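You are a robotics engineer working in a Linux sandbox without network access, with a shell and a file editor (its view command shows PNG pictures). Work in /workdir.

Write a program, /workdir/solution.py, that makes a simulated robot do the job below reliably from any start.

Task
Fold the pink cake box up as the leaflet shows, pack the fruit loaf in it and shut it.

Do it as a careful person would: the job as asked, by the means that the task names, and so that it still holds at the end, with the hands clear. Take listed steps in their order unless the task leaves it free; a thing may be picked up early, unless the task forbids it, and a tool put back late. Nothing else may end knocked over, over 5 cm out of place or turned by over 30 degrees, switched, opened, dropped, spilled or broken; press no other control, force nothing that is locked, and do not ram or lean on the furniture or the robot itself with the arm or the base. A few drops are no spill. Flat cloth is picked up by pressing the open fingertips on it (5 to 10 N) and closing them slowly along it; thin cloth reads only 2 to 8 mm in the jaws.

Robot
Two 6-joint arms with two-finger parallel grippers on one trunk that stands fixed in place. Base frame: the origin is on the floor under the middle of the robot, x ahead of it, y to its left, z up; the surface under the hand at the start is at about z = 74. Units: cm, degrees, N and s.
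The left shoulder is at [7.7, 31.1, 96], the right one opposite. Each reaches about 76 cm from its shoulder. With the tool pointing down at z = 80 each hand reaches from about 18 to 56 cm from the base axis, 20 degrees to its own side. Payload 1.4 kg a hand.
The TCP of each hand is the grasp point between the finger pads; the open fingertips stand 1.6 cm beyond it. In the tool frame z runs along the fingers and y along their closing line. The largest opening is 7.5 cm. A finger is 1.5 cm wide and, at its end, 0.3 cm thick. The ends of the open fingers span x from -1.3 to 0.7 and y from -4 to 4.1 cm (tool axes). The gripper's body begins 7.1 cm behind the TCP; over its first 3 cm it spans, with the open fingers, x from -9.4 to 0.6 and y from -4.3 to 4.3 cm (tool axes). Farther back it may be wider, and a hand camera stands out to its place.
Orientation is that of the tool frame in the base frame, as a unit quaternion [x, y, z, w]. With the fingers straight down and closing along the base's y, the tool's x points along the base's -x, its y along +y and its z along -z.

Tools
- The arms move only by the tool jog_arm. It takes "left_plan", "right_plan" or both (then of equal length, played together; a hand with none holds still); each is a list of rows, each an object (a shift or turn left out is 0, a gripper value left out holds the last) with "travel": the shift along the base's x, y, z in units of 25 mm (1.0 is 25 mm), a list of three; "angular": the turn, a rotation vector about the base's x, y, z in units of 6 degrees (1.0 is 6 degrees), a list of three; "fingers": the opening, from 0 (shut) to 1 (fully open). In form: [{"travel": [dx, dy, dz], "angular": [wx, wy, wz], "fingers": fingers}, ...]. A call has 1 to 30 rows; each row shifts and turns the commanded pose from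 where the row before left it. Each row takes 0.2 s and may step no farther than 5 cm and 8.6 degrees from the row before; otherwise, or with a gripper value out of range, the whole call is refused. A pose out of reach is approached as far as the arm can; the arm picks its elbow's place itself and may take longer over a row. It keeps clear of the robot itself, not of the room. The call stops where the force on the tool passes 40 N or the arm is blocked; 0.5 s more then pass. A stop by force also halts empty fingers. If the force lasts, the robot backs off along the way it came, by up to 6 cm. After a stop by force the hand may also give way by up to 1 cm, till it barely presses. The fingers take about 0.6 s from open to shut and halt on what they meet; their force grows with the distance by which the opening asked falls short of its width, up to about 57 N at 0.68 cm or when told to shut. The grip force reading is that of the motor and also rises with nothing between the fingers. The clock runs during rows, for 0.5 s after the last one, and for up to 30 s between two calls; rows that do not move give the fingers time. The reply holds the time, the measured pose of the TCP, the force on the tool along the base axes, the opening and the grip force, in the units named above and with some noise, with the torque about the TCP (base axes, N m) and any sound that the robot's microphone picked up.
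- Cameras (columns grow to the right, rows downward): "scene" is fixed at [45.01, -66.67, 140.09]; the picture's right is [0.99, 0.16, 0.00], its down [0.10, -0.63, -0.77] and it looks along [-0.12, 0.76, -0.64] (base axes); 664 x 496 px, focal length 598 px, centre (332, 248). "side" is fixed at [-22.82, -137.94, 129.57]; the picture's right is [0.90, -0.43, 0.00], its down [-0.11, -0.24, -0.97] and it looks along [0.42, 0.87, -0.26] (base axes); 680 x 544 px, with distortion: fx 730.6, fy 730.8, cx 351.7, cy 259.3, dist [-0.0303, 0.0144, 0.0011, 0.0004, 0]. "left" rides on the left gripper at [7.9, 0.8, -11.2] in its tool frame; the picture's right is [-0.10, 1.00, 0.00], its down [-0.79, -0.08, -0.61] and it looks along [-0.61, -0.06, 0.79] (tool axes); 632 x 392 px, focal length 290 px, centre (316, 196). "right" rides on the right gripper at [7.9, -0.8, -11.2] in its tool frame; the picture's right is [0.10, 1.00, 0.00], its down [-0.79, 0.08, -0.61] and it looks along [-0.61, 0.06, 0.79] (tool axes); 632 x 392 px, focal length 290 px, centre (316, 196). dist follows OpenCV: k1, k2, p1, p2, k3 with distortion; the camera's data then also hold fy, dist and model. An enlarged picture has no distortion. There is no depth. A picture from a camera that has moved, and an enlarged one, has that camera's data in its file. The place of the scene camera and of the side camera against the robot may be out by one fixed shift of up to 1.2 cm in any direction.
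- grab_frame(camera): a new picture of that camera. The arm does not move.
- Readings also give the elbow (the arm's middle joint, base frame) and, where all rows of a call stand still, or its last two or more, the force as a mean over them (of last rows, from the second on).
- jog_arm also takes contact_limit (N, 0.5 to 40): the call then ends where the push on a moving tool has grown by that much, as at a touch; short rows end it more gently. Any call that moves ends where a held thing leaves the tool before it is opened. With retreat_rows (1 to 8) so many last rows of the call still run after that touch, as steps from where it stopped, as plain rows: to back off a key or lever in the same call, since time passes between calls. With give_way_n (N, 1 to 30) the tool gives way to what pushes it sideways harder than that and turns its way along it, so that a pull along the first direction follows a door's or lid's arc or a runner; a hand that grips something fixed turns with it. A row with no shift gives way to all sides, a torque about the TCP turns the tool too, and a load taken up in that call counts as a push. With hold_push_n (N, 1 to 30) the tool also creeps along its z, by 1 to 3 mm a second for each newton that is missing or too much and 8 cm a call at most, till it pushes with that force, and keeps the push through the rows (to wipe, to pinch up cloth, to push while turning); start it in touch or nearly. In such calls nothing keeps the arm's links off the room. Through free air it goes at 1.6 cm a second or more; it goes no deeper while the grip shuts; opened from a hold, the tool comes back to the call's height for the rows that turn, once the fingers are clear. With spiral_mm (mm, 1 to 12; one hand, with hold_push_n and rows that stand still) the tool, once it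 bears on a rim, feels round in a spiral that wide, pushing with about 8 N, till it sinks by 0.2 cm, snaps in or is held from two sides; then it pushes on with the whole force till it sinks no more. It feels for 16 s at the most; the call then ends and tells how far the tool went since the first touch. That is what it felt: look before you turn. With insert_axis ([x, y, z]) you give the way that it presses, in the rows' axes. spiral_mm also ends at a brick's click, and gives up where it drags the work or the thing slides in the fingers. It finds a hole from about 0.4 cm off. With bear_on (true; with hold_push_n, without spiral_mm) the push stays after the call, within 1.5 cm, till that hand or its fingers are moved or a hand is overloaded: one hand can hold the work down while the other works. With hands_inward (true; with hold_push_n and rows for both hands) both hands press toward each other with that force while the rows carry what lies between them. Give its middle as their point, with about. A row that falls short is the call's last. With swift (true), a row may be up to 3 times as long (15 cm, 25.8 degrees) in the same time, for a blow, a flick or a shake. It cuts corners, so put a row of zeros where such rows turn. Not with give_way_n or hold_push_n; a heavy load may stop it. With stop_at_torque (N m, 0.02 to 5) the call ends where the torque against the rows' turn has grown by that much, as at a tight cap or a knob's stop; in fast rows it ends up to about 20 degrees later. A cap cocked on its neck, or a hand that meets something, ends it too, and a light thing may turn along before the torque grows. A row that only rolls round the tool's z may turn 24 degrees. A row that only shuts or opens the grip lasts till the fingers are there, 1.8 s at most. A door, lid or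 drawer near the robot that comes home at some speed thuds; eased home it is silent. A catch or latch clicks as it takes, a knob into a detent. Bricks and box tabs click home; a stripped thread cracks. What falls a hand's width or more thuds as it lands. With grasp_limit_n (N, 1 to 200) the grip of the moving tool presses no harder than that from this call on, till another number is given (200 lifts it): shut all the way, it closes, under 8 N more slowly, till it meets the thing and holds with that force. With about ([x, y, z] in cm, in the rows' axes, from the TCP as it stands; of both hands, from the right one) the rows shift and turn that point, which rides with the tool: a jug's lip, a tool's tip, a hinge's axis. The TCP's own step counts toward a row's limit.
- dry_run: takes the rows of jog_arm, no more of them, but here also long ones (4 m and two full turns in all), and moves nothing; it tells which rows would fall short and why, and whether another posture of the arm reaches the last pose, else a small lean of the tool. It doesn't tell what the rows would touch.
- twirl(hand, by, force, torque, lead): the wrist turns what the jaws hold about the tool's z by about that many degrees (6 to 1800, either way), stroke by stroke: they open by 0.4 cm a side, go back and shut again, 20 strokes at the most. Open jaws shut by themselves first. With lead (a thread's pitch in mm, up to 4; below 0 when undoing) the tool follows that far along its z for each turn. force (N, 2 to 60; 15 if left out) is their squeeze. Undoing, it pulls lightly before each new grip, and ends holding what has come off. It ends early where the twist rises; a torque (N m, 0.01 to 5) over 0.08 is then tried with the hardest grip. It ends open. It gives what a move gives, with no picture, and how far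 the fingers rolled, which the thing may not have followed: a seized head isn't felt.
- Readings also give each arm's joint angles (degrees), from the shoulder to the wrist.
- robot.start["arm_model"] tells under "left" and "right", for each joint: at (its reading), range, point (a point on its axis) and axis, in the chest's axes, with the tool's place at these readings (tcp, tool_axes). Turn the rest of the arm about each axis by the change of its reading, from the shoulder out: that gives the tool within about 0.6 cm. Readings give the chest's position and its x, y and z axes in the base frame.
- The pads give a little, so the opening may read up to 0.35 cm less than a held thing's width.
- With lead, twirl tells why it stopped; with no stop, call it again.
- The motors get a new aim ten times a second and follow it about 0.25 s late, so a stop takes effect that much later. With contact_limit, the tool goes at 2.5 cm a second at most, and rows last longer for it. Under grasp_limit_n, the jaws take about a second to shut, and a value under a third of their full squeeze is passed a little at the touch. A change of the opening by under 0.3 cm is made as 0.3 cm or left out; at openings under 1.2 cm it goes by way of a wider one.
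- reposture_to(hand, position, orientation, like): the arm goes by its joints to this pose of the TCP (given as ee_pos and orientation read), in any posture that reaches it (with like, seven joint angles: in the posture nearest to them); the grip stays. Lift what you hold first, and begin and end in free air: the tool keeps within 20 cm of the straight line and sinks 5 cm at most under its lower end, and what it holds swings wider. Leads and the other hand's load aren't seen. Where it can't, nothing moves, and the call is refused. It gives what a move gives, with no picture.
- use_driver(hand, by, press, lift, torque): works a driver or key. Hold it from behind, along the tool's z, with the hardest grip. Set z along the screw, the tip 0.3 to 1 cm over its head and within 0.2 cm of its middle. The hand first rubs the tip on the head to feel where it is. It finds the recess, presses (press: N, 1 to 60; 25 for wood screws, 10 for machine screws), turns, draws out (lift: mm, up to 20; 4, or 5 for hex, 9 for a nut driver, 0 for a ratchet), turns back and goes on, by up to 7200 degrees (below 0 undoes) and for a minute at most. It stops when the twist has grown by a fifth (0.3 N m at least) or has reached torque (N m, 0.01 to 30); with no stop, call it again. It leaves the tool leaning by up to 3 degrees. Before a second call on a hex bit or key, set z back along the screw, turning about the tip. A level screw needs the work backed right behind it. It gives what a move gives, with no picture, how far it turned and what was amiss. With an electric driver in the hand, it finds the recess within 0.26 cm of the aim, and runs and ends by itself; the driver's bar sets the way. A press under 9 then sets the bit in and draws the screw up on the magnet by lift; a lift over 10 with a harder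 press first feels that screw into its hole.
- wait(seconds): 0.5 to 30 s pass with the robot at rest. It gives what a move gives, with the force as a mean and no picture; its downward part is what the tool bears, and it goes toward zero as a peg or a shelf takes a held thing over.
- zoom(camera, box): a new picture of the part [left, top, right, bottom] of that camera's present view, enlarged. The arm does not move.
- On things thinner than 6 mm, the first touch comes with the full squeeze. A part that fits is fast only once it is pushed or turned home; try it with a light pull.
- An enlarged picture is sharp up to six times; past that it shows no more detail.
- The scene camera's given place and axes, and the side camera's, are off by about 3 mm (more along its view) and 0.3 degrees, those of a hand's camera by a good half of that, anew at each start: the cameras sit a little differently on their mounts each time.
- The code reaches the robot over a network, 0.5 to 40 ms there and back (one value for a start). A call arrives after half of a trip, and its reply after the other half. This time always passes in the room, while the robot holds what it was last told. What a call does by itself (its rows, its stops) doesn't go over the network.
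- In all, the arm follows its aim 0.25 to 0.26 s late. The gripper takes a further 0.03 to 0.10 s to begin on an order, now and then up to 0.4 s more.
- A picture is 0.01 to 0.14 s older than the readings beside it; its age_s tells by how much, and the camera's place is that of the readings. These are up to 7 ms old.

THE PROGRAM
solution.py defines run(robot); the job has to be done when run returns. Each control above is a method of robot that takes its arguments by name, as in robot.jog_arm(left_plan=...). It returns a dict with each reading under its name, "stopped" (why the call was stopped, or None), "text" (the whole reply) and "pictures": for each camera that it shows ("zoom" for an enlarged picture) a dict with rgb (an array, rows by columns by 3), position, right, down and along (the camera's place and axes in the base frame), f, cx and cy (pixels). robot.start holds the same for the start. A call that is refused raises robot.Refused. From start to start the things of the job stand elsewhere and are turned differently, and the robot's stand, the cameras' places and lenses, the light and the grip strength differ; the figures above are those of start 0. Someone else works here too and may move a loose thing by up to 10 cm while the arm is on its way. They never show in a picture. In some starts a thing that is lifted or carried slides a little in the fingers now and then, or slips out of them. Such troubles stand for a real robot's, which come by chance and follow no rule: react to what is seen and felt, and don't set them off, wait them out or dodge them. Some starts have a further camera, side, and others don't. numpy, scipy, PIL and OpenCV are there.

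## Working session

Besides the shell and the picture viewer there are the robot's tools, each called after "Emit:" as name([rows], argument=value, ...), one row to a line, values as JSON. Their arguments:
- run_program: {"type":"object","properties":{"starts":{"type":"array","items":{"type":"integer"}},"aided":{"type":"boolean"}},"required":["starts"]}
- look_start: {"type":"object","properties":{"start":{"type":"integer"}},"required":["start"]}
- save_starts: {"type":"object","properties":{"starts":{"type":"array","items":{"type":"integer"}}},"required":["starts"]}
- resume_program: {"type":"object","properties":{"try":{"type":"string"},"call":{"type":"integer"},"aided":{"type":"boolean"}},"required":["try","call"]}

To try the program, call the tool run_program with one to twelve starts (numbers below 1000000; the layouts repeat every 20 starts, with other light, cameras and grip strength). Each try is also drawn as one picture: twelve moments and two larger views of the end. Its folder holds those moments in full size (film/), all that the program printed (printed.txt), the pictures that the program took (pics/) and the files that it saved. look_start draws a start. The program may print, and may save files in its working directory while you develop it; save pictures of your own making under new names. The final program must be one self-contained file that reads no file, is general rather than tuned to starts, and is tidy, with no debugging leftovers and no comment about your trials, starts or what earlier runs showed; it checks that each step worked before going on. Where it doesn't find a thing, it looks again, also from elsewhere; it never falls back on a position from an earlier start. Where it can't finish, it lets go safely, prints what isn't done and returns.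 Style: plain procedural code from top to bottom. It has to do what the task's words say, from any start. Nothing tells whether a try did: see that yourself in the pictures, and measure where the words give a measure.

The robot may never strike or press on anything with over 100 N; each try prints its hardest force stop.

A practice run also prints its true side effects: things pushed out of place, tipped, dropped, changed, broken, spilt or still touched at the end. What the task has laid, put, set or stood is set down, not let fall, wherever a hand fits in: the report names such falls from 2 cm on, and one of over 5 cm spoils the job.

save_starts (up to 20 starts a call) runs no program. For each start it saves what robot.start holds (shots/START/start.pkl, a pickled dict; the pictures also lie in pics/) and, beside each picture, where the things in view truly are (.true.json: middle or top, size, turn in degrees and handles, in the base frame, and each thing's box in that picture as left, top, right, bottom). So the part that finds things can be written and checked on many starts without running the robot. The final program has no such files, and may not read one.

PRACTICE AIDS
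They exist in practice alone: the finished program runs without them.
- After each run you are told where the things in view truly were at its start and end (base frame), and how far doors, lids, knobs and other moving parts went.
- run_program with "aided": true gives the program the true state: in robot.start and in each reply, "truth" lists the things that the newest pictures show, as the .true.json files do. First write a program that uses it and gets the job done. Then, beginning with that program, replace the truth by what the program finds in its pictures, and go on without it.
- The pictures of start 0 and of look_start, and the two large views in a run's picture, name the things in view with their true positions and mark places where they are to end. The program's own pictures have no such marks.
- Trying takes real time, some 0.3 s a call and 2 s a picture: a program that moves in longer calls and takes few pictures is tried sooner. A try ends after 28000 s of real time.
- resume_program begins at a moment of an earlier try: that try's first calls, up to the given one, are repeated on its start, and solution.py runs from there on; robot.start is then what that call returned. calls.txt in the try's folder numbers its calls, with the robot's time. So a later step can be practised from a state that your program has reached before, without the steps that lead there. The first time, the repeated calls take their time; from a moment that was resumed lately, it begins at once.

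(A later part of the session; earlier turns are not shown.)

```bash
cd /workdir && cat src/task.py
```

```text
# ---------------------------------------------------------------- handling the box

DOWN = np.array([0.0, 0.0, -1.0])
FOR_SIDES, FOR_FRONT, FOR_BACK, FOR_LID = (39, -0.5, -90), (37.5, -5, 0), (36, -11, 0), (33, -2.3, -3)
FOR_BACK_EAR = {-1: (41, -9, -2), 1: FOR_BACK}
FOR_WING = {-1: (48.5, -10, 18), 1: (37, -13, 31)}


def other(hand):
    return HANDS[hand == 'left']


def named(part, s):
    return part + ('R' if s > 0 else 'L')


def cos(deg):
    return np.cos(np.radians(deg))


def sin(deg):
    return np.sin(np.radians(deg))


def require(fact, trouble):
    if not fact:
        raise Failed(trouble)


def opening(hand):
    return S['reading'][hand + '_width']


def swing(hand, x, y):
    """The azimuth from the hand's shoulder to a place."""
    foot = S['arm'][hand]['point'][0]
    return np.degrees(np.arctan2(y - foot[1], x - foot[0]))


def sided(s, point, facing, lean=0.0, toward=0.0, **options):
    """hand_at for the box's right side (s = 1), or its mirror image for the left (s = -1)."""
    if s < 0:
        point, facing, toward = np.array(point, float) * [-1, 1, 1], 180 - facing, 180 - toward
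    return hand_at(point, facing, lean, toward, **options)


def over(x, y, z, facing=180.0, lean=0.0, toward=0.0):
    """hand_at in the base frame."""
    return hand_at([x, y, z], facing, lean, toward, frame=pose(p=[0, 0, TABLE + CARD / 2]))


def aside(hand):
    return over(30, 24 if hand == 'left' else -28, 15)


def pinch_card(hand, what):
    grip(4, **{hand: 0})
    require(opening(hand) > 0.08, 'the fingers missed ' + what)


def press(hand, T, force):
    """Holds the card down with the shut fingertips."""
    move({hand: raised(T, 0.6)}, 6, free=True)
    move({hand: [T, T]}, 3, push={hand: [0 * DOWN, force * DOWN]})


def let_go(hand, dz):
    T = S['aim'][hand]
    move({hand: [T, raised(T, dz)]}, 8)
    loosen((0.3, 1))


def is_at(place, slack=1.0):
    return np.linalg.norm(S['x'][:2] - place[:2]) < slack and abs(wrap(S['x'][2] - place[2])) < 3 * slack


def find_box(views=(), **ranges):
    """Looks for the box from above, with all cameras, and from other places if it isn't seen."""
    if views and locate_box(views):
        return
    high = 5 * (angle('back') > 15 or 'back' in ranges)
    for x, y, z in ((32, np.clip(S['x'][1], -5, 8), 16), (27, 2, 20), (30, 12, 16), (37, -3, 16)):
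        travel({'left': over(x - high, y + 14, max(z, 16 + high), 180, 3 * high, 120), 'right': over(x, y - 14 - high, z)}, z + high)
        if locate_box([grab(name) for name in S['robot'].start['pictures']], **ranges):
            return
    raise Failed('the box is not to be seen')


def drag(tracks, force=11.0):
    """Presses shut fingertips on the card and draws it along: {hand: points on the table}."""
    paths = {h: [over(*p, CARD, 155 if h == 'left' else 180) for p in t] for h, t in tracks.items()}
    travel({h: raised(p[0], 1.7) for h, p in paths.items()}, 9, width={h: 0 for h in tracks})
    move({h: [p[0], p[0]] for h, p in paths.items()}, 3, push={h: [0 * DOWN, force * DOWN] for h in tracks})
    pushes = {}
    for h, t in tracks.items():
        d = np.diff(t, axis=0)
        pull = np.c_[0.56 * d / np.maximum(np.linalg.norm(d, axis=1), 0.05)[:, None], -np.ones(len(d))] * force
        pushes[h] = np.vstack([pull[0], pull])
    move(paths, 7, push=pushes)
    move({h: [p[-1], p[-1], raised(p[-1], 4)] for h, p in paths.items()}, 8,
         push={h: [force / 2 * DOWN, 0 * DOWN, 0 * DOWN] for h in tracks})


def place_blank():
    """Drags the flat blank to where both hands can work on it, turning it where it is clear of the things around."""
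    middle = np.array([0, 3.0, 0])
    for attempt in range(12):
        if is_at(FOR_SIDES, 1 + 0.1 * attempt):
            return
        centre, here, yaw = S['x'][:2].copy(), apply(box(), middle)[:2], S['x'][2]
        spin = wrap(FOR_SIDES[2] - yaw)
        there = apply(box_frame(*FOR_SIDES), middle)[:2] if abs(spin) < 35 else np.array([38.0, 2] if spin > 0 else [37.0, -1])
        if np.linalg.norm(centre - [38, 1]) > 8:
            hand = 'left' if centre[1] > 0 else 'right'
            start, spin = centre + [np.clip(31 - centre[0], 0, 6), 0], 0.0
            shift = np.array([min(38 - centre[0], 41 - start[0]), np.clip(centre[1], -3, 2) - centre[1]])
            there = here + shift
            travel({other(hand): aside(other(hand))})
            drag({hand: np.linspace(start, start + shift / 0.9, 5)})
        else:
            spin = np.clip(spin, -50, 50)
            lead, steps = np.radians(spin / 0.8), np.linspace(0, 1, 7)[:, None]
            spokes = (centre - here) @ [1, 1j] + 2.5 + np.array([10.5j, -10.5j]) * np.exp(-0.5j * lead)
            drag({h: here + steps * (there - here) / 0.85 + (spoke * np.exp(1j * lead * steps)).view(float)
                  for h, spoke in zip(HANDS, spokes)})
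        S['x'][:3] = *(there - turn([0, 0, 1], yaw + spin)[:2, :2] @ middle[:2]), yaw + spin
        find_box()
    raise Failed('the blank does not come to the working place')


def slide_held(hand, *stops):
    """Slides the gripped box through places (x, y, yaw) on the table."""
    hold = np.linalg.inv(box()) @ S['aim'][hand]
    stops = np.vstack([[*S['x'][:2], stops[0][2] + wrap(S['x'][2] - stops[0][2])], stops])
    move({hand: [box_frame(*p) @ hold for a, b in zip(stops, stops[1:]) for p in np.linspace(a, b, 5)[1:]]}, 8, free=True)
    settle(hand)
    S['x'][:3] = stops[-1]
    loosen((0.6, 3))


def carry_by_side(s, *stops):
    """Takes the box by the top of a side and slides it through places."""
    hand = 'right' if s > 0 else 'left'

    def at(z):
        return sided(s, [7.65 + 4.5 * cos(angle(named('side', s))), -2, z], -90)
    travel({hand: at(8), other(hand): aside(other(hand))}, 9, width={hand: 3})
    look(hand)
    move({hand: [at(7.5), at(3.8)]}, 6, free=True)
    pinch_card(hand, 'the side')
    slide_held(hand, *stops)
    grip(**{hand: 3})
    move({hand: at(9)}, 8, free=True)
    look(hand)


def on_wall(z):
    return hand_at([-2.6, -4.75, z], 180)


def hold_front(place=None):
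    """Grips the finished front wall with the right hand and brings the box to a place."""
    if not 0.6 < opening('right') < 1.2 or S['width']['right'] > 0:
        travel({'right': on_wall(8)}, 8, width={'right': 3})
        look('right')
        move({'right': [on_wall(7.5), on_wall(3.4)]}, 6, free=True)
        settle('right')
        grip(4, right=0)
        require(0.6 < opening('right') < 1.2, 'the fingers missed the front wall')
    if place and not is_at(place):
        if angle('back') > 15:
            travel({'left': over(31, 16, 19, 180, 12, 120)}, 19)
        slide_held('right', place)
        look('right')


def leave_front():
    grip(right=3)
    move({'right': [on_wall(8), hand_at([-2.6, -21, 12], 180)]}, 12, free=True)


# ---------------------------------------------------------------- the leaflet's steps

def survey(**ranges):
    travel({'right': sided(1, [12, -4, 14], -85), 'left': sided(-1, [12, -4, 14], -85)})
    look('left', 'right', **ranges)


def ready_for_sides():
    standing = [s for s in (1, -1) if angle(named('side', s)) > 70]
    if not is_at(FOR_SIDES, 1 if S['again'] else 2.2):
        carry_by_side(standing[0], FOR_SIDES) if standing else place_blank()


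def holding_base(s, z):
    return sided(s, [-2.8, -3, z], -87, 21, 200)


def lift_side(s, hand, holder):
    """Breaks a flat side's crease: the pad of an open finger bears on the cut edge and carries it up by friction,
    while the other hand holds the base down."""
    ref = TIP - [0, 2 * s, 0]

    def at(x, z):
        return sided(s, [7.65 + x, -3.4, z], -90, 15, 0, ref=ref)
    travel({holder: holding_base(s, 7), hand: at(5.95, 7)}, 8, width={holder: 0, hand: 4})
    look('left', 'right')
    move({holder: holding_base(s, 2), hand: at(5.95, 2)}, 8, free=True)
    press(holder, holding_base(s, 0.25), 21)
    out, held = s * box()[:3, 0], S['push'][holder]
    move({hand: [at(5.95, 0)] * 2}, 3, push={hand: [0 * DOWN, 4 * DOWN]}, ref=ref)
    move({hand: at(5.3, 0), holder: S['aim'][holder]}, 1, push={hand: 3 * DOWN - 16 * out, holder: held + 7.3 * out}, ref=ref)
    path, forces = [], []
    for a in np.linspace(0, 60, 11)[1:]:
        along, normal = cos(a) * out - sin(a) * DOWN, -sin(a) * out - cos(a) * DOWN
        path.append(at(5.3 * cos(a) + 0.1 * sin(a), CARD / 2 + 5.3 * sin(a) - 0.1 * cos(a)))
        forces.append(-np.interp(a, [24, 60], [16, 11]) * along + np.interp(a, [0, 12, 30], [0, 2.6, 5]) * normal)
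    move({hand: path}, 3, push={hand: forces}, ref=ref, rest=10)
    move({hand: at(5.3, 5.3), holder: S['aim'][holder]}, push={holder: held}, ref=ref)


def fold_side(s):
    """Lifts a side, pushes it well past upright and holds it there, so that it springs back to upright."""
    name, hand = named('side', s), 'right' if s > 0 else 'left'
    holder = other(hand)

    def at(x, z):
        return sided(s, [x, -3, z], -90, 40, 0) @ hinge(TIP, [0, 1, 0], -20)
    if angle(name) > 76:
        return
    ready_for_sides()
    if angle(name) < 14:
        lift_side(s, hand, holder)
    else:
        travel({holder: holding_base(s, 2), hand: at(14.2, 4.5)}, 8, width={holder: 0, hand: 0})
        press(holder, holding_base(s, 0.25), 22)
    move({hand: [at(14.2, 4.5), at(14.2, 0.9)]}, width={hand: 0}, free=True)
    turns = (11, 25, 45, 65, 85, 105, 122, 133, 139)
    arc = [at(7.65 + r * cos(a), CARD / 2 + r * sin(a)) for a, r in zip(turns, np.interp(turns, [85, 139], [4.1, 3.3]))]
    move({hand: arc}, 7, push={hand: [np.interp(a, [11, 45, 105, 139], [0, 2, 2, 10]) * box()[:3, :3] @ [-s * sin(a), 0, cos(a)] for a in turns]})
    wait(12)
    move({hand: arc[-2:3:-1] + [at(10.5, 6.5)]}, 8)
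    expect(6, **{name: 85, named('fear', s): -6, named('bear', s): -6})
    let_go(holder, 6)
    survey(**{name: (0, 110)})
    require(angle(name) > 76, 'the side stays at %.0f degrees' % angle(name))


def fold_front_ear(s):
    """Takes a front ear by its top and turns it in, past square, as it springs back."""
    name, hand = named('fear', s), 'right' if s > 0 else 'left'
    holder, now = other(hand), angle(name)

    def at(a, z=3.4, place=None):
        place = a if place is None else place
        return sided(s, [7.65 - 3.7 * sin(place), -4.82 - 3.7 * cos(place), z], 90 - a, 25, 90 - a)

    def spot(z):
        return sided(s, [-3.1, 9.4, z], -108, 17, 194)
    if now > 74:
        return
    ready_for_sides()
    first = max(now, next((a for a in range(30, 70, 3) if reaches(hand, at(a - 3, 8, 0), at(a - 3, 3.4, a))), 70))
    travel({holder: spot(7), hand: at(first, 7.5, now)}, 8, width={holder: 0, hand: 7.5})
    look('left', 'right')
    move({holder: spot(2), hand: at(first, 7, now)}, 8, free=True)
    press(holder, spot(0.25), 16)
    move({hand: at(first, place=now)}, 6, free=True)
    move({hand: at(first)}, 3, width={hand: 1.5})
    pinch_card(hand, 'the ear')
    move({hand: [at(a) for a in np.linspace(first, 150, 11)[1:]]}, 5)
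    wait(8)
    move({hand: [at(a) for a in np.linspace(150, 90, 6)[1:]]}, 6)
    grip(**{hand: 2})
    expect(6, **{name: 88})
    move({hand: at(90, 8)}, 8)
    let_go(holder, 6)
    travel({holder: sided(s, [-12, 2, 14], -95)})
    survey(**{name: (-40, 110)})
    require(angle(name) > 74, 'the ear stays at %.0f degrees' % angle(name))


def turn_to_front():
    if not is_at(FOR_FRONT, 1 if S['again'] else 2):
        carry_by_side(1, *[p for p in ((35, -5, -80), (33, -6, -15)) if p[2] > wrap(S['x'][2])], FOR_FRONT)
    require(is_at(FOR_FRONT, 2), 'the box slipped in the fingers')


def pusher(y, z, width=0.0, lean=40.0):
    """The pose in which the inner fingertip is at this place before the front wall, the hand leaning outward."""
    return hand_at([-2.6, y, z], 180, lean, -90, TIP + [0, width / 2, 0])


def tipped(deg):
    """The box's frame when it is tipped forward over its front crease."""
    return box() @ hinge([0, -5.2, -CARD / 2], [1, 0, 0], deg)


def crease_front():
    """Tips the tray forward by an ear, which bends the front crease against the table and leaves the front wall raised."""
    def at(z):
        return hand_at([-4.2, -4.82, z], 180)
    turn_to_front()
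    travel({'right': at(8), 'left': aside('left')}, 9, width={'right': 3})
    look('right')
    move({'right': [at(7.5), at(2.8)]}, 6, free=True)
    pinch_card('right', 'the ear')
    path = [tipped(deg) @ np.linalg.inv(box()) @ S['aim']['right'] for deg in np.linspace(0, 55, 6)]
    move({'right': path}, 8, push={'right': 8 * DOWN})
    wait(4)
    move({'right': path[-2::-1]}, 8, push={'right': np.outer([6, 4, 2, 1, 0], DOWN)})
    grip(right=2)
    move({'right': [at(8), at(10)]}, 8, free=True)
    expect(6, front=25)
    loosen((0.5, 2))


def roll_front():
    """Pushes the front wall upright, then rolls the inner wall over with one finger while the other backs the wall.
    The finger pushes close to the two creases, so that the strip between them bends over first."""
    def roll(a, top, r, lean, force):
        y = -5.15 + 0.68 * sin(top) + r * sin(a) - CARD / 2 * cos(a)
        z = 5.44 + 0.68 * cos(top) + r * cos(a) + CARD / 2 * sin(a)
        width = (y + 5.3) / cos(lean) + np.interp(a, [90, 135], [1, 0])
        move({'right': pusher(y, z, width, lean)}, 2, width={'right': width},
             push={'right': force * box()[:3, :3] @ [0, max(0, cos(a)), -sin(a)]})
        expect(4, front=90, top=top, inner=a - top)

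    def spot(z):
        return hand_at([-3, 2.9, z], 180, 35, 95)
    travel({'left': spot(7), 'right': pusher(-18, 8)}, 10, width={'left': 0, 'right': 0})
    look('left', 'right', front=(0, 70))
    require(angle('front') > 14, 'the front wall stays flat')
    move({'left': spot(1.5), 'right': pusher(-17, 2.5)}, 8, free=True)
    press('left', spot(0.25), 20)
    move({'right': [pusher(-5.15 - r * cos(a), r * sin(a)) for a, r in ((22, 8), (50, 7.6), (70, 7.5), (91, 7.5))]}, 6)
    for step in ((30, 19, 2.4, 40, 10), (55, 44, 2.4, 36, 10), (80, 69, 2.5, 32, 10), (100, 87, 2.6, 28, 12)):
        roll(*step)
    let_go('left', 1)
    move({'left': [hand_at([-3, 7, 7], 180, 33, 95), hand_at([-3, 16, 10], 180)]}, free=True)
    for step in ((118, 88, 2.6, 18, 13), (135, 88, 2.7, 8, 11), (150, 88, 3.2, 0, 8), (152, 88, 4.3, 0, 6), (155, 88, 5.3, 0, 5)):
        roll(*step)
    move({'right': pusher(-3.3, 0.3, 3.0, 0)}, 2, width={'right': 3.0}, push={'right': 6 * DOWN})
    require(tip('right')[2] < 2, 'the inner wall does not roll over')


def lock_front():
    """Squeezes the double wall gently, till the tabs find their slots, then presses on its top till both have clicked."""
    for _ in range(4):
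        if tip('right')[2] > 2:
            travel({'right': on_wall(7.5)}, 7.5, width={'right': 5})
            move({'right': [on_wall(3), on_wall(0.3)]}, 6, width={'right': [5, 3]}, free=True)
        move({'right': on_wall(1.3)}, 2, width={'right': 2.0})
        for width in (1.65, 1.3, 0.95, 0.6, 1.3, 3):
            grip(2, right=width)
< truncated lines 358-390 >
... * along + [1.5, 0.5] * normal
        path.append(hand_at([s * p[0], p[1], 3.8], 180, 52, 100.5 + 5.5 * s))
    travel({'left': path[0]}, 7.5, width={'left': 0})
    move({'left': path}, 6)
    settle('left', 'right')
    wait(8)
    move({'left': path[:2:-1] + [raised(path[3], 4)]}, 8)
    settle('right')
    expect(6, **{name: 90})
    loosen((0.5, 1.5))
    look('left', 'right', **{name: (-40, 120)})
    require(angle(name) > 85, 'the ear stays at %.0f degrees' % angle(name))


def above_lid():
    return hand_at([-7.5, 12, 21], 180, 17, 105)


def survey_lid(**ranges):
    travel({'left': above_lid()}, 20, width={'left': 7.5})
    look('left', 'right', **ranges)


def raise_back():
    """Tips the tray up by its front wall, so that the left hand gets under the lid and can push the back wall upright."""
    def behind(tip_by, a, r):
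        return hand_at(apply(np.linalg.inv(box()) @ tipped(tip_by), [-2, 5.15 + r * cos(a), r * sin(a)]), 180, 55, 111)
    if angle('back') > 32:
        return
    hold_front(FOR_BACK)
    hold = np.linalg.inv(box()) @ S['aim']['right']
    travel({'left': hand_at([-2, 14, 8], 180, 55, 111)}, 8, width={'left': 0})
    move({'left': hand_at([-2, 27, 8], 180, 55, 111)}, 18, free=True)
    move({'right': [tipped(t) @ hold for t in (0, 10, 20, 30, 38)]}, 8, free=True)
    steps = ((38, -22, 19), (38, -8, 16), (28, 14, 16), (14, 36, 15.5), (0, 60, 14), (0, 75, 11), (0, 88, 9), (0, 97, 9))
    move({'right': [tipped(t) @ hold for t, _, _ in steps], 'left': [behind(*step) for step in steps]}, 8)
    wait(8)
    move({'left': [behind(0, 70, 11), behind(0, 40, 15), behind(0, 25, 20)]}, 8)
    grip(right=3)
    move({'right': on_wall(8)}, 8, free=True)
    expect(5, back=47)
    loosen((0.5, 2), lid=2)
    survey_lid(back=(0, 70), lid=(0, 70))
    require(angle('back') > 32, 'the back wall stays at %.0f degrees' % angle('back'))


def fold_wing(s):
    """Grips a wing's front edge and rolls it far over, so that it springs back to square."""
    name = named('wing', s)

    def at(back, wing, y=16.3):
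        F = panel_frames(box(), {'back': back, 'lid': angle('lid'), name: wing})[name]
        return hand_at([3.3, 0, CARD / 2], 180, 5, 0, frame=F @ pose([[s, 0, 0], [0, 0, 1], [0, -s, 0]], [7.22 * s, y, 0]))
    if angle(name) > 85:
        return
    hold_front(FOR_WING[s])
    first, last = max(angle(name), 12), 158 if angle(name) < 40 else 164
    travel({'left': at(angle('back'), first, 23)}, 20, width={'left': 5})
    look('left', 'right')
    back = angle('back')
    move({'left': [at(back, first, 23), at(back, first)]}, 6, free=True)
    pinch_card('left', 'the wing')
    move({'left': [at(back - 3, a) for a in np.linspace(first, last, 14)[1:]]}, 6)
    wait(8)
    move({'left': [at(back - 3, a) for a in np.linspace(last, 92, 6)[1:]]}, 6)
    grip(left=3)
    move({'left': at(back - 3, 92, 24)}, 8, free=True)
    expect(5, flap=-5, **{name: 92})
    loosen((0.3, 1), back=4)
    survey_lid(back=(20, 60), **{name: (0, 110)})
    require(angle(name) > 85, 'the wing stays at %.0f degrees' % angle(name))


def fold_flap():
    """Grips the flap and folds it just past square: it has to keep its spring, which holds the lid shut."""
    def at(back, flap, r=1.3):
        F = panel_frames(box(), {'back': back, 'lid': angle('lid'), 'flap': flap})['flap']
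        return hand_at([-1, 0, r + CARD / 2], 180, 12, 180, frame=F @ pose(turn([1, 0, 0], -90), [0, 19.8, 0]))
    if angle('flap') > 48:
        return
    hold_front(FOR_LID)
    first = max(angle('flap'), 0)
    travel({'left': at(angle('back'), first, 6.5)}, 18, width={'left': 6})
    look('left', 'right')
    back = angle('back')
    move({'left': [at(back, first, 6.5), at(back, first)]}, 6, free=True)
    pinch_card('left', 'the flap')
    leave_front()
    move({'left': [at(*p) for p in np.linspace((back, first), (24, 108), 10)[1:]]}, 6)
    wait(8)
    move({'left': [at(*p) for p in np.linspace((24, 108), (back, 63), 5)[1:]]}, 6)
    grip(left=3)
    move({'left': at(back, 63, 7)}, 8, free=True)
    expect(5, flap=62)
    loosen((1, 3), back=3)
    travel({'left': above_lid()}, 20, width={'left': 7.5})
    travel({'right': on_wall(10)}, 10)
    look('left', 'right', back=(20, 60), flap=(0, 90))
    require(angle('flap') > 48, 'the flap stays at %.0f degrees' % angle('flap'))


def lid_frame(lid):
    """The lid's frame when it has turned so far from lying flat open: the back wall rises first."""
    return panel_frames(box(), {'back': min(lid, 90), 'lid': max(lid - 90, 0)})['lid']


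def on_lid(F, y, z, slant, finger, tilt):
    """The left hand's pose with one fingertip at a place in the lid's frame F. The fingers slant against the lid,
    and the hand tilts toward the robot."""
    ref = TIP + [0.6, finger, 0]
    return hand_at([0, y, z], 180, 90 + slant, 90, ref, F) @ hinge(ref, [0, 1, 0], -tilt)


def on_flap(F, flap, r, slant, gap, tilt):
    """The left hand's pose and opening with one fingertip on the flap, r from its crease, and the other a gap off the lid."""
    z = CARD / 2 * (1 - cos(flap)) + r * sin(flap)
    width = z / cos(slant) + gap
    return on_lid(F, 19.8 + r * cos(flap) + CARD / 2 * sin(flap), z, slant, -width / 2, tilt), width


def shut_lid():
    """Takes the corner of lid and flap between the open fingers, bends the flap in, brings it down inside the front wall
    and presses the lid home."""
    def bring(lid, flap, r, slant, gap, force):
        T, width = on_flap(lid_frame(lid), flap, r, slant, gap, tilt)
        along = min(lid, 118)
        move({'left': T}, 4, width={'left': width}, push={'left': box()[:3, 1:3] @ [-force * cos(along), -force * sin(along)]})
        if lid > 130:
            settle('left', within=0.2)
        expect(5, back=min(lid, 88), lid=max(lid - 88, 0), flap=flap)
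    if angle('back') + angle('lid') > 172:
        return
    hold_front(FOR_LID)
    tilt = next((t for t in range(15, 30, 2) if reaches('left', on_flap(lid_frame(158), 124, 2.9, 46, 0, t - 3)[0])), 30)
    T, width = on_flap(frames()['lid'], angle('flap') - 45, 4.2, 22, 3, tilt)
    travel({'left': T}, 18, width={'left': width})
    look('left', 'right')
    T, width = on_flap(frames()['lid'], angle('flap') - 4, 3.1, 24, 2.5, tilt)
    move({'left': T}, 4, width={'left': width}, free=True)
    for step in ((56, 78, 3.1, 26, 2, 1.7), (66, 92, 3.1, 30, 0.8, 3), (75, 98, 3.1, 32, 0.3, 3.3)):
        bring(*step)
    leave_front()
    travel({'right': over(36, -32, 14)}, 12)
    for step in ((92, 100, 3.1, 32, 0, 3.5), (107, 100, 3.1, 33, 0, 3.5), (122, 102, 3.1, 35, 0, 3.5),
                 (140, 114, 3.0, 40, 0, 3.3), (149, 125, 2.9, 42, 0, 3.2), (158, 124, 2.9, 46, 0, 3.2)):
        bring(*step)
    path = [on_lid(lid_frame(lid), 15.3, 0, slant, 2.9, tilt) for lid, slant in ((161, 66), (163, 85), (172, 94), (182, 104))]
    move({'left': path}, 3, width={'left': 5.8}, push={'left': np.outer([3, 3.5, 6, 10], DOWN)}, ref=TIP + [0.6, 2.9, 0])
    wait(8)
    let_go('left', 9)
    expect(3, back=88, lid=92, flap=88)
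    loosen((0.6, 2))
    travel({'left': hand_at([0, 16, 15], 175, 15, 100), 'right': hand_at([0, -12, 13], 180)}, 13)
    look('left', 'right', lid=(40, 96))
    require(angle('back') + angle('lid') > 172, 'the lid does not stay shut')


# ---------------------------------------------------------------- the loaf

PARKING = (50.0, -25.5)


def find_loaf():
    """Where the loaf lies (x, y, yaw), by the camera that shows it best; the hands look about for it if none does."""
    for x, y in ((None, None), (33, -18), (28, -2), (30, -32), (42, -24)):
        if x:
            travel({'right': over(x, y, 17), 'left': aside('left')}, 17)
        seen = [see_loaf(grab(name)) for name in S['robot'].start['pictures'] if name != 'left' or x]
        seen = min(filter(None, seen), key=lambda s: s[3], default=None)
        if seen and seen[3] < 5:
            return seen[:3]
    raise Failed('the loaf is not to be seen')


def loaf_frame(x, y, yaw, z=0.0):
    return pose(turn([0, 0, 1], yaw), [x, y, TABLE + CARD / 2 + z])


def take_loaf(x, y, yaw):
    """Goes over the loaf, looking till it lies still between the open fingers, and grips it lightly across its middle.
    Returns where it lies and the hand's pose in that frame."""
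    for _ in range(6):
        home = swing('right', x, y) + 180
        yaw = home + (yaw - home + 90) % 180 - 90
        holds = [hand_at([0.6, 0, 0.8 + 0.03 * lean], 0, lean, home - yaw, frame=pose(p=[0, 0, CARD / 2])) for lean in range(0, 40, 5)]
        hold = next((H for H in holds if reaches('right', *(loaf_frame(x, y, yaw, z) @ H for z in (0, 9)))), holds[-1])
        travel({'right': loaf_frame(x, y, yaw, 7) @ hold}, 8.5, width={'right': 7.5})
        settle('right')
        seen = see_loaf(grab('right')) or (*find_loaf(), 9)
        spin = (seen[2] - yaw + 90) % 180 - 90
        moved = np.hypot(seen[0] - x, seen[1] - y) + abs(spin) / 10
        x, y, yaw = seen[0], seen[1], yaw + spin
        if moved < 1.5 and seen[3] < 3:
            break
    else:
        raise Failed('the loaf is not seen clearly')
    move({'right': [loaf_frame(x, y, yaw, z) @ hold for z in (4, 0)]}, 6, free=True)
    settle('right')
    grip(9, right=0, grasp_limit_n=3.5)
    holding_loaf()
    return (x, y, yaw), hold


def holding_loaf():
    S['loaded'] = 3 < opening('right') < 5.8
    require(S['loaded'], 'the loaf is not in the fingers')


def put_loaf(T, width):
    holding_loaf()
    move({'right': T}, 5, free=True)
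    grip(4, right=width, grasp_limit_n=200)
    S['loaded'] = False
    move({'right': raised(T, 8)}, 7, free=True)


def park_loaf():
    """Sets the loaf down at the far right, clear of the folding."""
    place = find_loaf()
    if np.hypot(place[0] - PARKING[0], place[1] - PARKING[1]) < 2.5:
        return
    (x, y, yaw), hold = take_loaf(*place)
    upright = hold[2, 2] < -0.999
    goal = (*PARKING, 180 if upright else yaw + swing('right', *PARKING) - swing('right', x, y))
    move({'right': [loaf_frame(x, y, yaw, 1.3) @ hold, loaf_frame(*goal, 1.3) @ hold]}, 8, free=True)
    put_loaf(loaf_frame(*goal, 0.1) @ hold, 7.5)
    seen = see_loaf(grab('right'))
    require(seen and np.hypot(seen[0] - PARKING[0], seen[1] - PARKING[1]) < 3, 'the loaf is not where it was put')


def loaf_is_in():
    travel({'right': hand_at([0, 0, 9.5], 180)}, 9, width={'right': 7.5})
    seen = see_loaf(look('right')[0], CARD)
    if not seen:
        return False
    x, y, _ = apply(np.linalg.inv(box()), [*seen[:2], TABLE])
    return abs(x) < 2.3 and abs(y) < 2.2 and seen[3] < 4


def pack_loaf():
    """Carries the loaf low to the box, lifts it over the front wall and sets it down inside."""
    def inside(z):
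        return loaf_frame(*apply(box(), [0, 0.1, 0])[:2], S['x'][2] + 180, z) @ hold
    if not is_at(FOR_LID, 4):
        hold_front(FOR_LID)
        leave_front()
    travel({'left': aside('left')}, 19)
    if S['again'] and loaf_is_in():
        return
    (x, y, yaw), hold = take_loaf(*find_loaf())
    near = loaf_frame(x, y, yaw, 1.5) @ hold
    if apply(np.linalg.inv(box()), [x, y, TABLE])[1] < -12:
        lifted, near = near, loaf_frame(*apply(box(), [1, -11.5, 0])[:2], S['x'][2] + 180, 1.5) @ hold
        move({'right': [lifted, near]}, 8, free=True)
        holding_loaf()
    move({'right': [raised(near, 5.5), inside(7)]}, 8, free=True)
    settle('right')
    put_loaf(inside(0.4), 5.7)
    require(loaf_is_in(), 'the loaf does not lie in the box')


# ---------------------------------------------------------------- the job

def clear_hands():
    """Sets down what is carried, opens the fingers and draws both hands back."""
    for hand in HANDS:
        take_over(hand)
    if S['loaded']:
        drop = max(0.0, apply(tool('right'), TIP)[2] - TABLE - 1.2)
        attempt(move, {'right': raised(S['aim']['right'], -drop)}, 3, contact_limit=10)
        S['loaded'] = False
    attempt(grip, 4, grasp_limit_n=200, **{h: min(opening(h) + 2, 7.5) for h in HANDS})
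    for hand in HANDS:
        for shift in (-3 * S['aim'][hand][:3, 2], -3 * S['aim'][hand][:3, 2], -4 * DOWN, -4 * DOWN):
            if apply(S['aim'][hand], TIP)[2] < TABLE + 17:
                attempt(move, {hand: pose(p=shift) @ S['aim'][hand]}, 8)
        attempt(anchor, hand)


def attempt(action, *arguments, **options):
    """Does an action; returns what went wrong, or None."""
    try:
        action(*arguments, **options)
    except (Failed, S['robot'].Refused) as trouble:
        return str(trouble) or 'the robot refused'


def begin():
    pictures = S['robot'].start['pictures']
    for hand in HANDS:
        calibrate_mount(hand, pictures[hand])
    find_box([view_of(name, pic) for name, pic in pictures.items()])
    for hand in HANDS:
        S['aim'][hand] = tool(hand)


# What each step is called, what does it, and the creases that it moves with the ranges that they may then be in.
STEPS = [('find the blank', begin, (), {}),
         ('put the loaf aside', park_loaf, (), {}),
         ('place the blank', place_blank, (), {}),
         ('fold the right side up', fold_side, (1,), {'sideR': (0, 110)}),
         ('fold the left side up', fold_side, (-1,), {'sideL': (0, 110)}),
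         ('turn the right front ear in', fold_front_ear, (1,), {'fearR': (-40, 110)}),
         ('turn the left front ear in', fold_front_ear, (-1,), {'fearL': (-40, 110)}),
         ('fold and lock the front wall', fold_front, (), {'front': (0, 92), 'top': (0, 92), 'inner': (0, 112)}),
         ('turn the left back ear in', fold_back_ear, (-1,), {'bearL': (-40, 120)}),
         ('turn the right back ear in', fold_back_ear, (1,), {'bearR': (-40, 120)}),
         ('fold the back wall up', raise_back, (), {'back': (0, 70), 'lid': (0, 70)}),
         ('fold the left wing in', fold_wing, (-1,), {'back': (20, 60), 'wingL': (0, 110)}),
         ('fold the right wing in', fold_wing, (1,), {'back': (20, 60), 'wingR': (0, 110)}),
         ('fold the flap in', fold_flap, (), {'back': (20, 60), 'flap': (-12, 90)}),
         ('pack the loaf', pack_loaf, (), {}),
         ('shut the lid', shut_lid, (), {'back': (20, 92), 'lid': (0, 96), 'flap': (20, 100)})]


def do_step(action, arguments, ranges):
    """Does a step, with a fresh look and a new try when it goes wrong. Returns the last trouble, or None."""
    S['again'] = False
    trouble = attempt(action, *arguments)
    for _ in range(4):
        if not trouble:
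            break
        S['again'] = True
        clear_hands()
        trouble = attempt(find_box, **ranges) or attempt(action, *arguments)
    return trouble


def run(robot):
    start_estimate()
    start_motion(robot)
    for k, (what, *step) in enumerate(STEPS):
        trouble = do_step(*step)
        if trouble:
            clear_hands()
            print('Could not %s: %s. Not done: %s.' % (what, trouble, ', '.join(s[0] for s in STEPS[k:])))
            return
    print('The box is folded, packed and shut.')
```

```bash
cd /workdir && sed -n 355,392p src/task.py; cat src/move.py
```

```text
        move({'right': on_wall(1.3)}, 2, width={'right': 2.0})
        for width in (1.65, 1.3, 0.95, 0.6, 1.3, 3):
            grip(2, right=width)
        expect(3, front=90, top=80, inner=100, sideL=89, sideR=89, fearL=90, fearR=90)
        loosen((0.5, 2))
        move({'right': on_wall(7.5)}, 6, free=True)
        grip(right=0)
        look('right')
        press('right', on_wall(5.7), 20)
        move({'right': [on_wall(5.7), on_wall(7.5), on_wall(7.5)]}, 8, width={'right': [0, 0, 3]})
        if S['clicks'] >= 2:
            expect(1, front=90, top=89, inner=91)
            return
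    raise Failed('the tabs do not click into their slots')


def fold_front():
    if S['clicks'] >= 2 and angle('front') > 80:
        return
    if angle('front') <= 14:
        crease_front()
    turn_to_front()
    if angle('front') < 75 or angle('top') + angle('inner') < 150:
        roll_front()
    lock_front()


def fold_back_ear(s):
    """Pushes a back ear round with the left fingertips, well past square: one that juts out would jam the back wall."""
    name, path = named('bear', s), []
    if angle(name) > 85:
        return
    hold_front(FOR_BACK_EAR[s])
    for a in np.linspace(angle(name) - 22, 170 + 5 * (angle(name) > 75), 10):
        along, normal = np.array([-sin(a), cos(a)]), np.array([cos(a), sin(a)])
        p = np.array([7.65, 4.82]) + np.interp(a, [0, 150], [4.3, 3.2]) * along + [1.5, 0.5] * normal
        path.append(hand_at([s * p[0], p[1], 3.8], 180, 52, 100.5 + 5.5 * s))
    travel({'left': path[0]}, 7.5, width={'left': 0})


# ---------------------------------------------------------------- moving the arms

TIP = np.array([0.0, 0.0, 1.6])
STIFFNESS = np.array([80.0, 80, 80, 10, 10, 10])


class Failed(Exception):
    """A step can't be done."""


def start_motion(robot):
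    r = robot.start
    S.update(robot=robot, reading=r, arm={h: load_arm(r, h) for h in HANDS}, width={h: r[h + '_width'] for h in HANDS},
             lag={h: np.array([[0.45, 1.6, 1.1, 1.1, 0.45, 0.6], [-0.45, -1.9, -1.3, -1.3, -0.45, -0.6]]) for h in HANDS},
             clicks=0, loaded=False, again=False, command={}, goal={}, aim={}, way={}, run={}, push={}, strain={})
    for h in HANDS:
        take_over(h)


def joints(hand):
    return inverse(S['arm'][hand], read_pose(S['reading'], hand), read_joints(S['reading'], hand))[0]


def take_over(hand):
    """Starts the hand's command afresh from where it stands."""
    S['command'][hand], S['goal'][hand] = joints(hand), joints(hand)
    S['aim'][hand], S['way'][hand], S['run'][hand] = tool(hand), np.zeros(6), np.zeros(6)
    S['push'][hand], S['strain'][hand] = np.zeros(3), np.zeros(6)


def anchor(hand):
    """Tells the robot a free hand's command as a whole pose: after a stop, rows would start from a pose that isn't known."""
    T, r = forward(S['arm'][hand], S['command'][hand]), S['reading']
    S['reading'] = S['robot'].reposture_to(hand=hand, position=T[:3, 3].tolist(), like=list(r[hand + '_joint angles']),
                                           orientation=Rot.from_matrix(T[:3, :3]).as_quat().tolist())


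def strain(hand, q, force, ref):
    """By how many degrees the soft joints must be led for a point of the hand to push with a force."""
    T, J, _ = forward(S['arm'][hand], q, True)
    torque = np.degrees(J[:3]).T @ force + J[3:].T @ np.cross(T[:3, :3] @ ref, force)
    return np.degrees(torque / 100 / STIFFNESS)


def solve(hand, T, q):
    """The joint readings at which the hand truly has this pose, or None."""
    arm = S['arm'][hand]
    for _ in range(3):
        last = q
        q, miss = inverse(arm, nudged(T, -error_basis(hand, q) @ S['x'][ERROR_AT[hand]]), q)
        if np.abs(q - last).max() < 1:
            break
    room = np.minimum(q - arm['range'][:, 0], arm['range'][:, 1] - q)
    return q if miss < 0.01 and (room > [3, 3, 8, 3, 3, 3]).all() else None


def between(A, B, t):
    return pose(Rot.from_rotvec(t * rotvec(B[:3, :3] @ A[:3, :3].T), degrees=True).as_matrix() @ A[:3, :3],
                A[:3, 3] + t * (B[:3, 3] - A[:3, 3]))


def rows_between(hand, start, end, count=None):
    """The equal rows from one joint command to another; as few as the step limits allow unless a count is given."""
    A, B = forward(S['arm'][hand], start), forward(S['arm'][hand], end)
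    shift, spin = B[:3, 3] - A[:3, 3], rotvec(B[:3, :3] @ A[:3, :3].T)
    n = count or int(max(np.linalg.norm(shift) / 4.8, np.linalg.norm(spin) / 8.4)) + 1
    return [{'travel': (shift / n / 2.5).tolist(), 'angular': (spin / n / 6).tolist()} for _ in range(n)]


def send(commands, widths, **options):
    """Plays joint commands ({hand: list}) and finger openings ({hand: list}) as rows.
    The robot stops whenever card or cake leaves a grip, or a soft arm sways about its aim; then the rest is played
    and the caller checks the outcome."""
    count, done, stops = len(next(iter(commands.values()))), 0, 0
    commands = {h: commands.get(h, [S['command'][h]] * count) for h in HANDS}
    while done < count:
        rows, steps, last = {h: [] for h in HANDS}, [], dict(S['command'])
        for i in range(done, count):
            n = max(len(rows_between(h, last[h], commands[h][i])) for h in HANDS)
            if steps and len(steps) + n > 30:
                break
            for h in HANDS:
                fingers = {'fingers': float(np.clip(widths[h][i] / 7.5, 0, 1))} if h in widths else {}
                rows[h] += [{**row, **fingers} for row in rows_between(h, last[h], commands[h][i], n)]
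                last[h] = commands[h][i]
            steps += [i] * n
        r = S['reading'] = S['robot'].jog_arm(left_plan=rows['left'], right_plan=rows['right'], **options)
        S['clicks'] += sum(line.count('click') for line in r['text'].splitlines() if line.startswith('heard'))
        trouble = r['stopped'] or next((k + ': ' + str(r[k]) for k in r if 'out of reach' in k), None)
        if not trouble:
            S['command'], done = last, steps[-1] + 1
            continue
        row = re.search(r'row (\d+)', trouble)
        done = steps[min(int(row[1]), len(steps)) - 1 if row else -1]
        behind = max(np.linalg.norm(forward(S['arm'][h], commands[h][done])[:3, 3] - r[h + '_ee_pos']) for h in HANDS)
        if 'left the tool' in trouble and stops < 6 or 'was blocked;' in trouble and behind < 2.5 and not stops:
            S['command'], stops = {h: joints(h) for h in HANDS}, stops + 1
        else:
            for h in HANDS:
                take_over(h)
            raise Failed(trouble)
    S['width'].update({h: w[-1] for h, w in widths.items()})


def follow(goals, widths=None, strains=None, free=False, rest=1, **options):
    """Leads the arms through joint goals, each command ahead of its goal by the joint's friction."""
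    commands, widths = {}, {h: list(w) + [w[-1]] * rest for h, w in (widths or {}).items()}
    for h, path in goals.items():
        commands[h], c = [], S['command'][h]
        for q, lead in zip(path, strains[h] if strains else np.zeros((len(path), 6))):
            d = q - S['goal'][h]
            give = d + 0.05 * (lead - S['strain'][h])
            way = np.where(np.abs(give) > 0.01, np.sign(give), S['way'][h])
            c = np.where(way == S['way'][h], c + d - S['strain'][h], q + np.where(way > 0, *S['lag'][h])) + lead
            S['strain'][h] = lead
            S['run'][h] = np.where(way == S['way'][h], S['run'][h], 0) + np.abs(d)
            S['goal'][h], S['way'][h] = q, way
            commands[h].append(c)
        commands[h] += [c] * rest
    send(commands, widths, **options)
    for h in goals if free else ():
        lead = S['command'][h] - joints(h)
        for j in np.nonzero(S['run'][h] > 1.5)[0]:
            lag = S['lag'][h][int(S['way'][h][j] < 0)]
            lag[j] += 0.4 * np.clip(lead[j] - lag[j], -1, 1)


def move(paths, speed=12.0, width=None, push=None, ref=TIP, **options):
    """Moves the hands together along straight lines through true poses ({hand: pose or list})."""
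    paths = {h: [S['aim'][h]] + (p if isinstance(p, list) else [p]) for h, p in paths.items()}
    goals, widths = {h: [] for h in paths}, {h: [] for h in width or {}}
    opening = {h: [S['width'][h]] + list(np.broadcast_to(w, len(paths[h]) - 1)) for h, w in (width or {}).items()}
    forces = {h: np.vstack([S['push'][h], np.broadcast_to((push or {}).get(h, np.zeros(3)), (len(p) - 1, 3))])
              for h, p in paths.items()}
    strains = {h: [] for h in paths}
    for k in range(len(next(iter(paths.values()))) - 1):
        far = max(max(np.linalg.norm(p[k + 1][:3, 3] - p[k][:3, 3]) / (0.2 * speed), np.linalg.norm(forces[h][k + 1] - forces[h][k]) / 4,
                      np.linalg.norm(rotvec(p[k + 1][:3, :3] @ p[k][:3, :3].T)) / min(7.0, 1.2 * speed)) for h, p in paths.items())
        n = max(1, int(far + 0.999))
        for h, p in paths.items():
            for t in np.arange(1, n + 1) / n:
                q = solve(h, between(p[k], p[k + 1], t), goals[h][-1] if goals[h] else S['goal'][h])
                if q is None:
                    raise Failed('the %s hand does not reach %s' % (h, p[k + 1][:3, 3].round(1)))
                goals[h].append(q)
                strains[h].append(strain(h, q, forces[h][k] + t * (forces[h][k + 1] - forces[h][k]), ref))
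                if h in widths:
                    widths[h].append(opening[h][k] + t * (opening[h][k + 1] - opening[h][k]))
    for h, p in paths.items():
        S['aim'][h], S['push'][h] = p[-1], forces[h][-1]
    follow(goals, widths, strains, **options)


def settle(*hands, within=0.1):
    """Corrects free hands till they are where they are meant to be."""
    for _ in range(3):
        commands = {}
        for h in hands:
            T, A = tool(h), S['aim'][h]
            if np.linalg.norm(apply(T, TIP) - apply(A, TIP)) > within or np.linalg.norm(rotvec(T[:3, :3] @ A[:3, :3].T)) > 1.2:
                q = solve(h, A, S['goal'][h])
                if q is None:
                    continue
                miss = q - joints(h)
                way = np.where(np.abs(miss) > 0.08, np.sign(miss), S['way'][h])
                c = np.where(way == S['way'][h], S['command'][h] + miss, q + np.where(way > 0, *S['lag'][h]) + S['strain'][h])
                S['goal'][h], S['way'][h], S['run'][h] = q, way, np.zeros(6)
                commands[h] = [c] * 2
        if not commands:
            return
        send(commands, {})


def grip(rest=3, **widths):
    """Sets the openings of hands that stand still. Before a hand opens, its arm stops straining."""
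    options = {k: widths.pop(k) for k in list(widths) if k not in HANDS}
    slack = {h: [joints(h)] for h, w in widths.items() if w > S['width'][h]}
    if slack:
        send(slack, {})
    for h in slack:
        S['way'][h], S['strain'][h], S['push'][h] = np.zeros(6), np.zeros(6), np.zeros(3)
    send({h: [S['command'][h]] * rest for h in widths}, {h: [w] * rest for h, w in widths.items()}, **options)


def posture(hand, T):
    """Joint readings for a pose, whatever the arm's present posture."""
    foot = S['arm'][hand]['point'][0]
    swing = np.degrees(np.arctan2(T[1, 3] - foot[1], T[0, 3] - foot[0]))
    for roll in (0, -80, 80):
        q = solve(hand, T, np.array([swing, 30, 90, 50, 90, roll]))
        if q is not None:
            return q
    return None


def reaches(hand, *poses):
    return all(posture(hand, T) is not None for T in poses)


def travel(targets, height=8.0, width=None, speed=18.0):
    """Takes free hands up, over at a height above the table (or as high as they reach), and down to poses."""
    def lifted(hand, T):
        lift = max(0.0, TABLE + height - apply(T, TIP)[2])
        return next((raised(T, dz) for dz in np.linspace(lift, 0, 8) if reaches(hand, raised(T, dz))), T)
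    for h, T in targets.items():
        if not reaches(h, T):
            raise Failed('the %s hand does not reach %s' % (h, T[:3, 3].round(1)))
    move({h: lifted(h, S['aim'][h]) for h in targets}, speed, free=True)
    above = {h: lifted(h, T) for h, T in targets.items()}
    ends = {h: posture(h, T) for h, T in above.items()}
    n = int(max(np.abs((q - S['goal'][h]) / [4, 4, 5, 6, 6, 7]).max() for h, q in ends.items())) + 1
    follow({h: np.linspace(S['goal'][h], q, n + 1)[1:] for h, q in ends.items()},
           {h: np.linspace(S['width'][h], w, n + 1)[1:] for h, w in (width or {}).items()}, free=True)
    S['aim'].update(above)
    if any(not np.allclose(above[h], T) for h, T in targets.items()):
        move(targets, min(speed, 10), free=True)


def wait(seconds):
    S['reading'] = S['robot'].wait(seconds=seconds)


def hand_at(point, facing, lean=0.0, toward=0.0, ref=TIP, frame=None):
    """The tool pose, in the box's frame, with its point ref at the given point (z from the table), its camera side
    turned to the azimuth facing, and its body leaning by lean degrees to the azimuth toward."""
    R = turn([-np.sin(np.radians(toward)), np.cos(np.radians(toward)), 0], lean) @ turn([0, 0, 1], facing) @ np.diag([1.0, -1, -1])
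    return (box() if frame is None else frame) @ pose(R, np.asarray(point, float) - [0, 0, CARD / 2] - R @ ref)


def raised(T, dz):
    return pose(p=[0, 0, dz]) @ T


def tip(hand, ref=TIP):
    """Where a point of the hand is, in the box's frame with z from the table."""
    return apply(np.linalg.inv(box()) @ tool(hand), ref) + [0, 0, CARD / 2]
```

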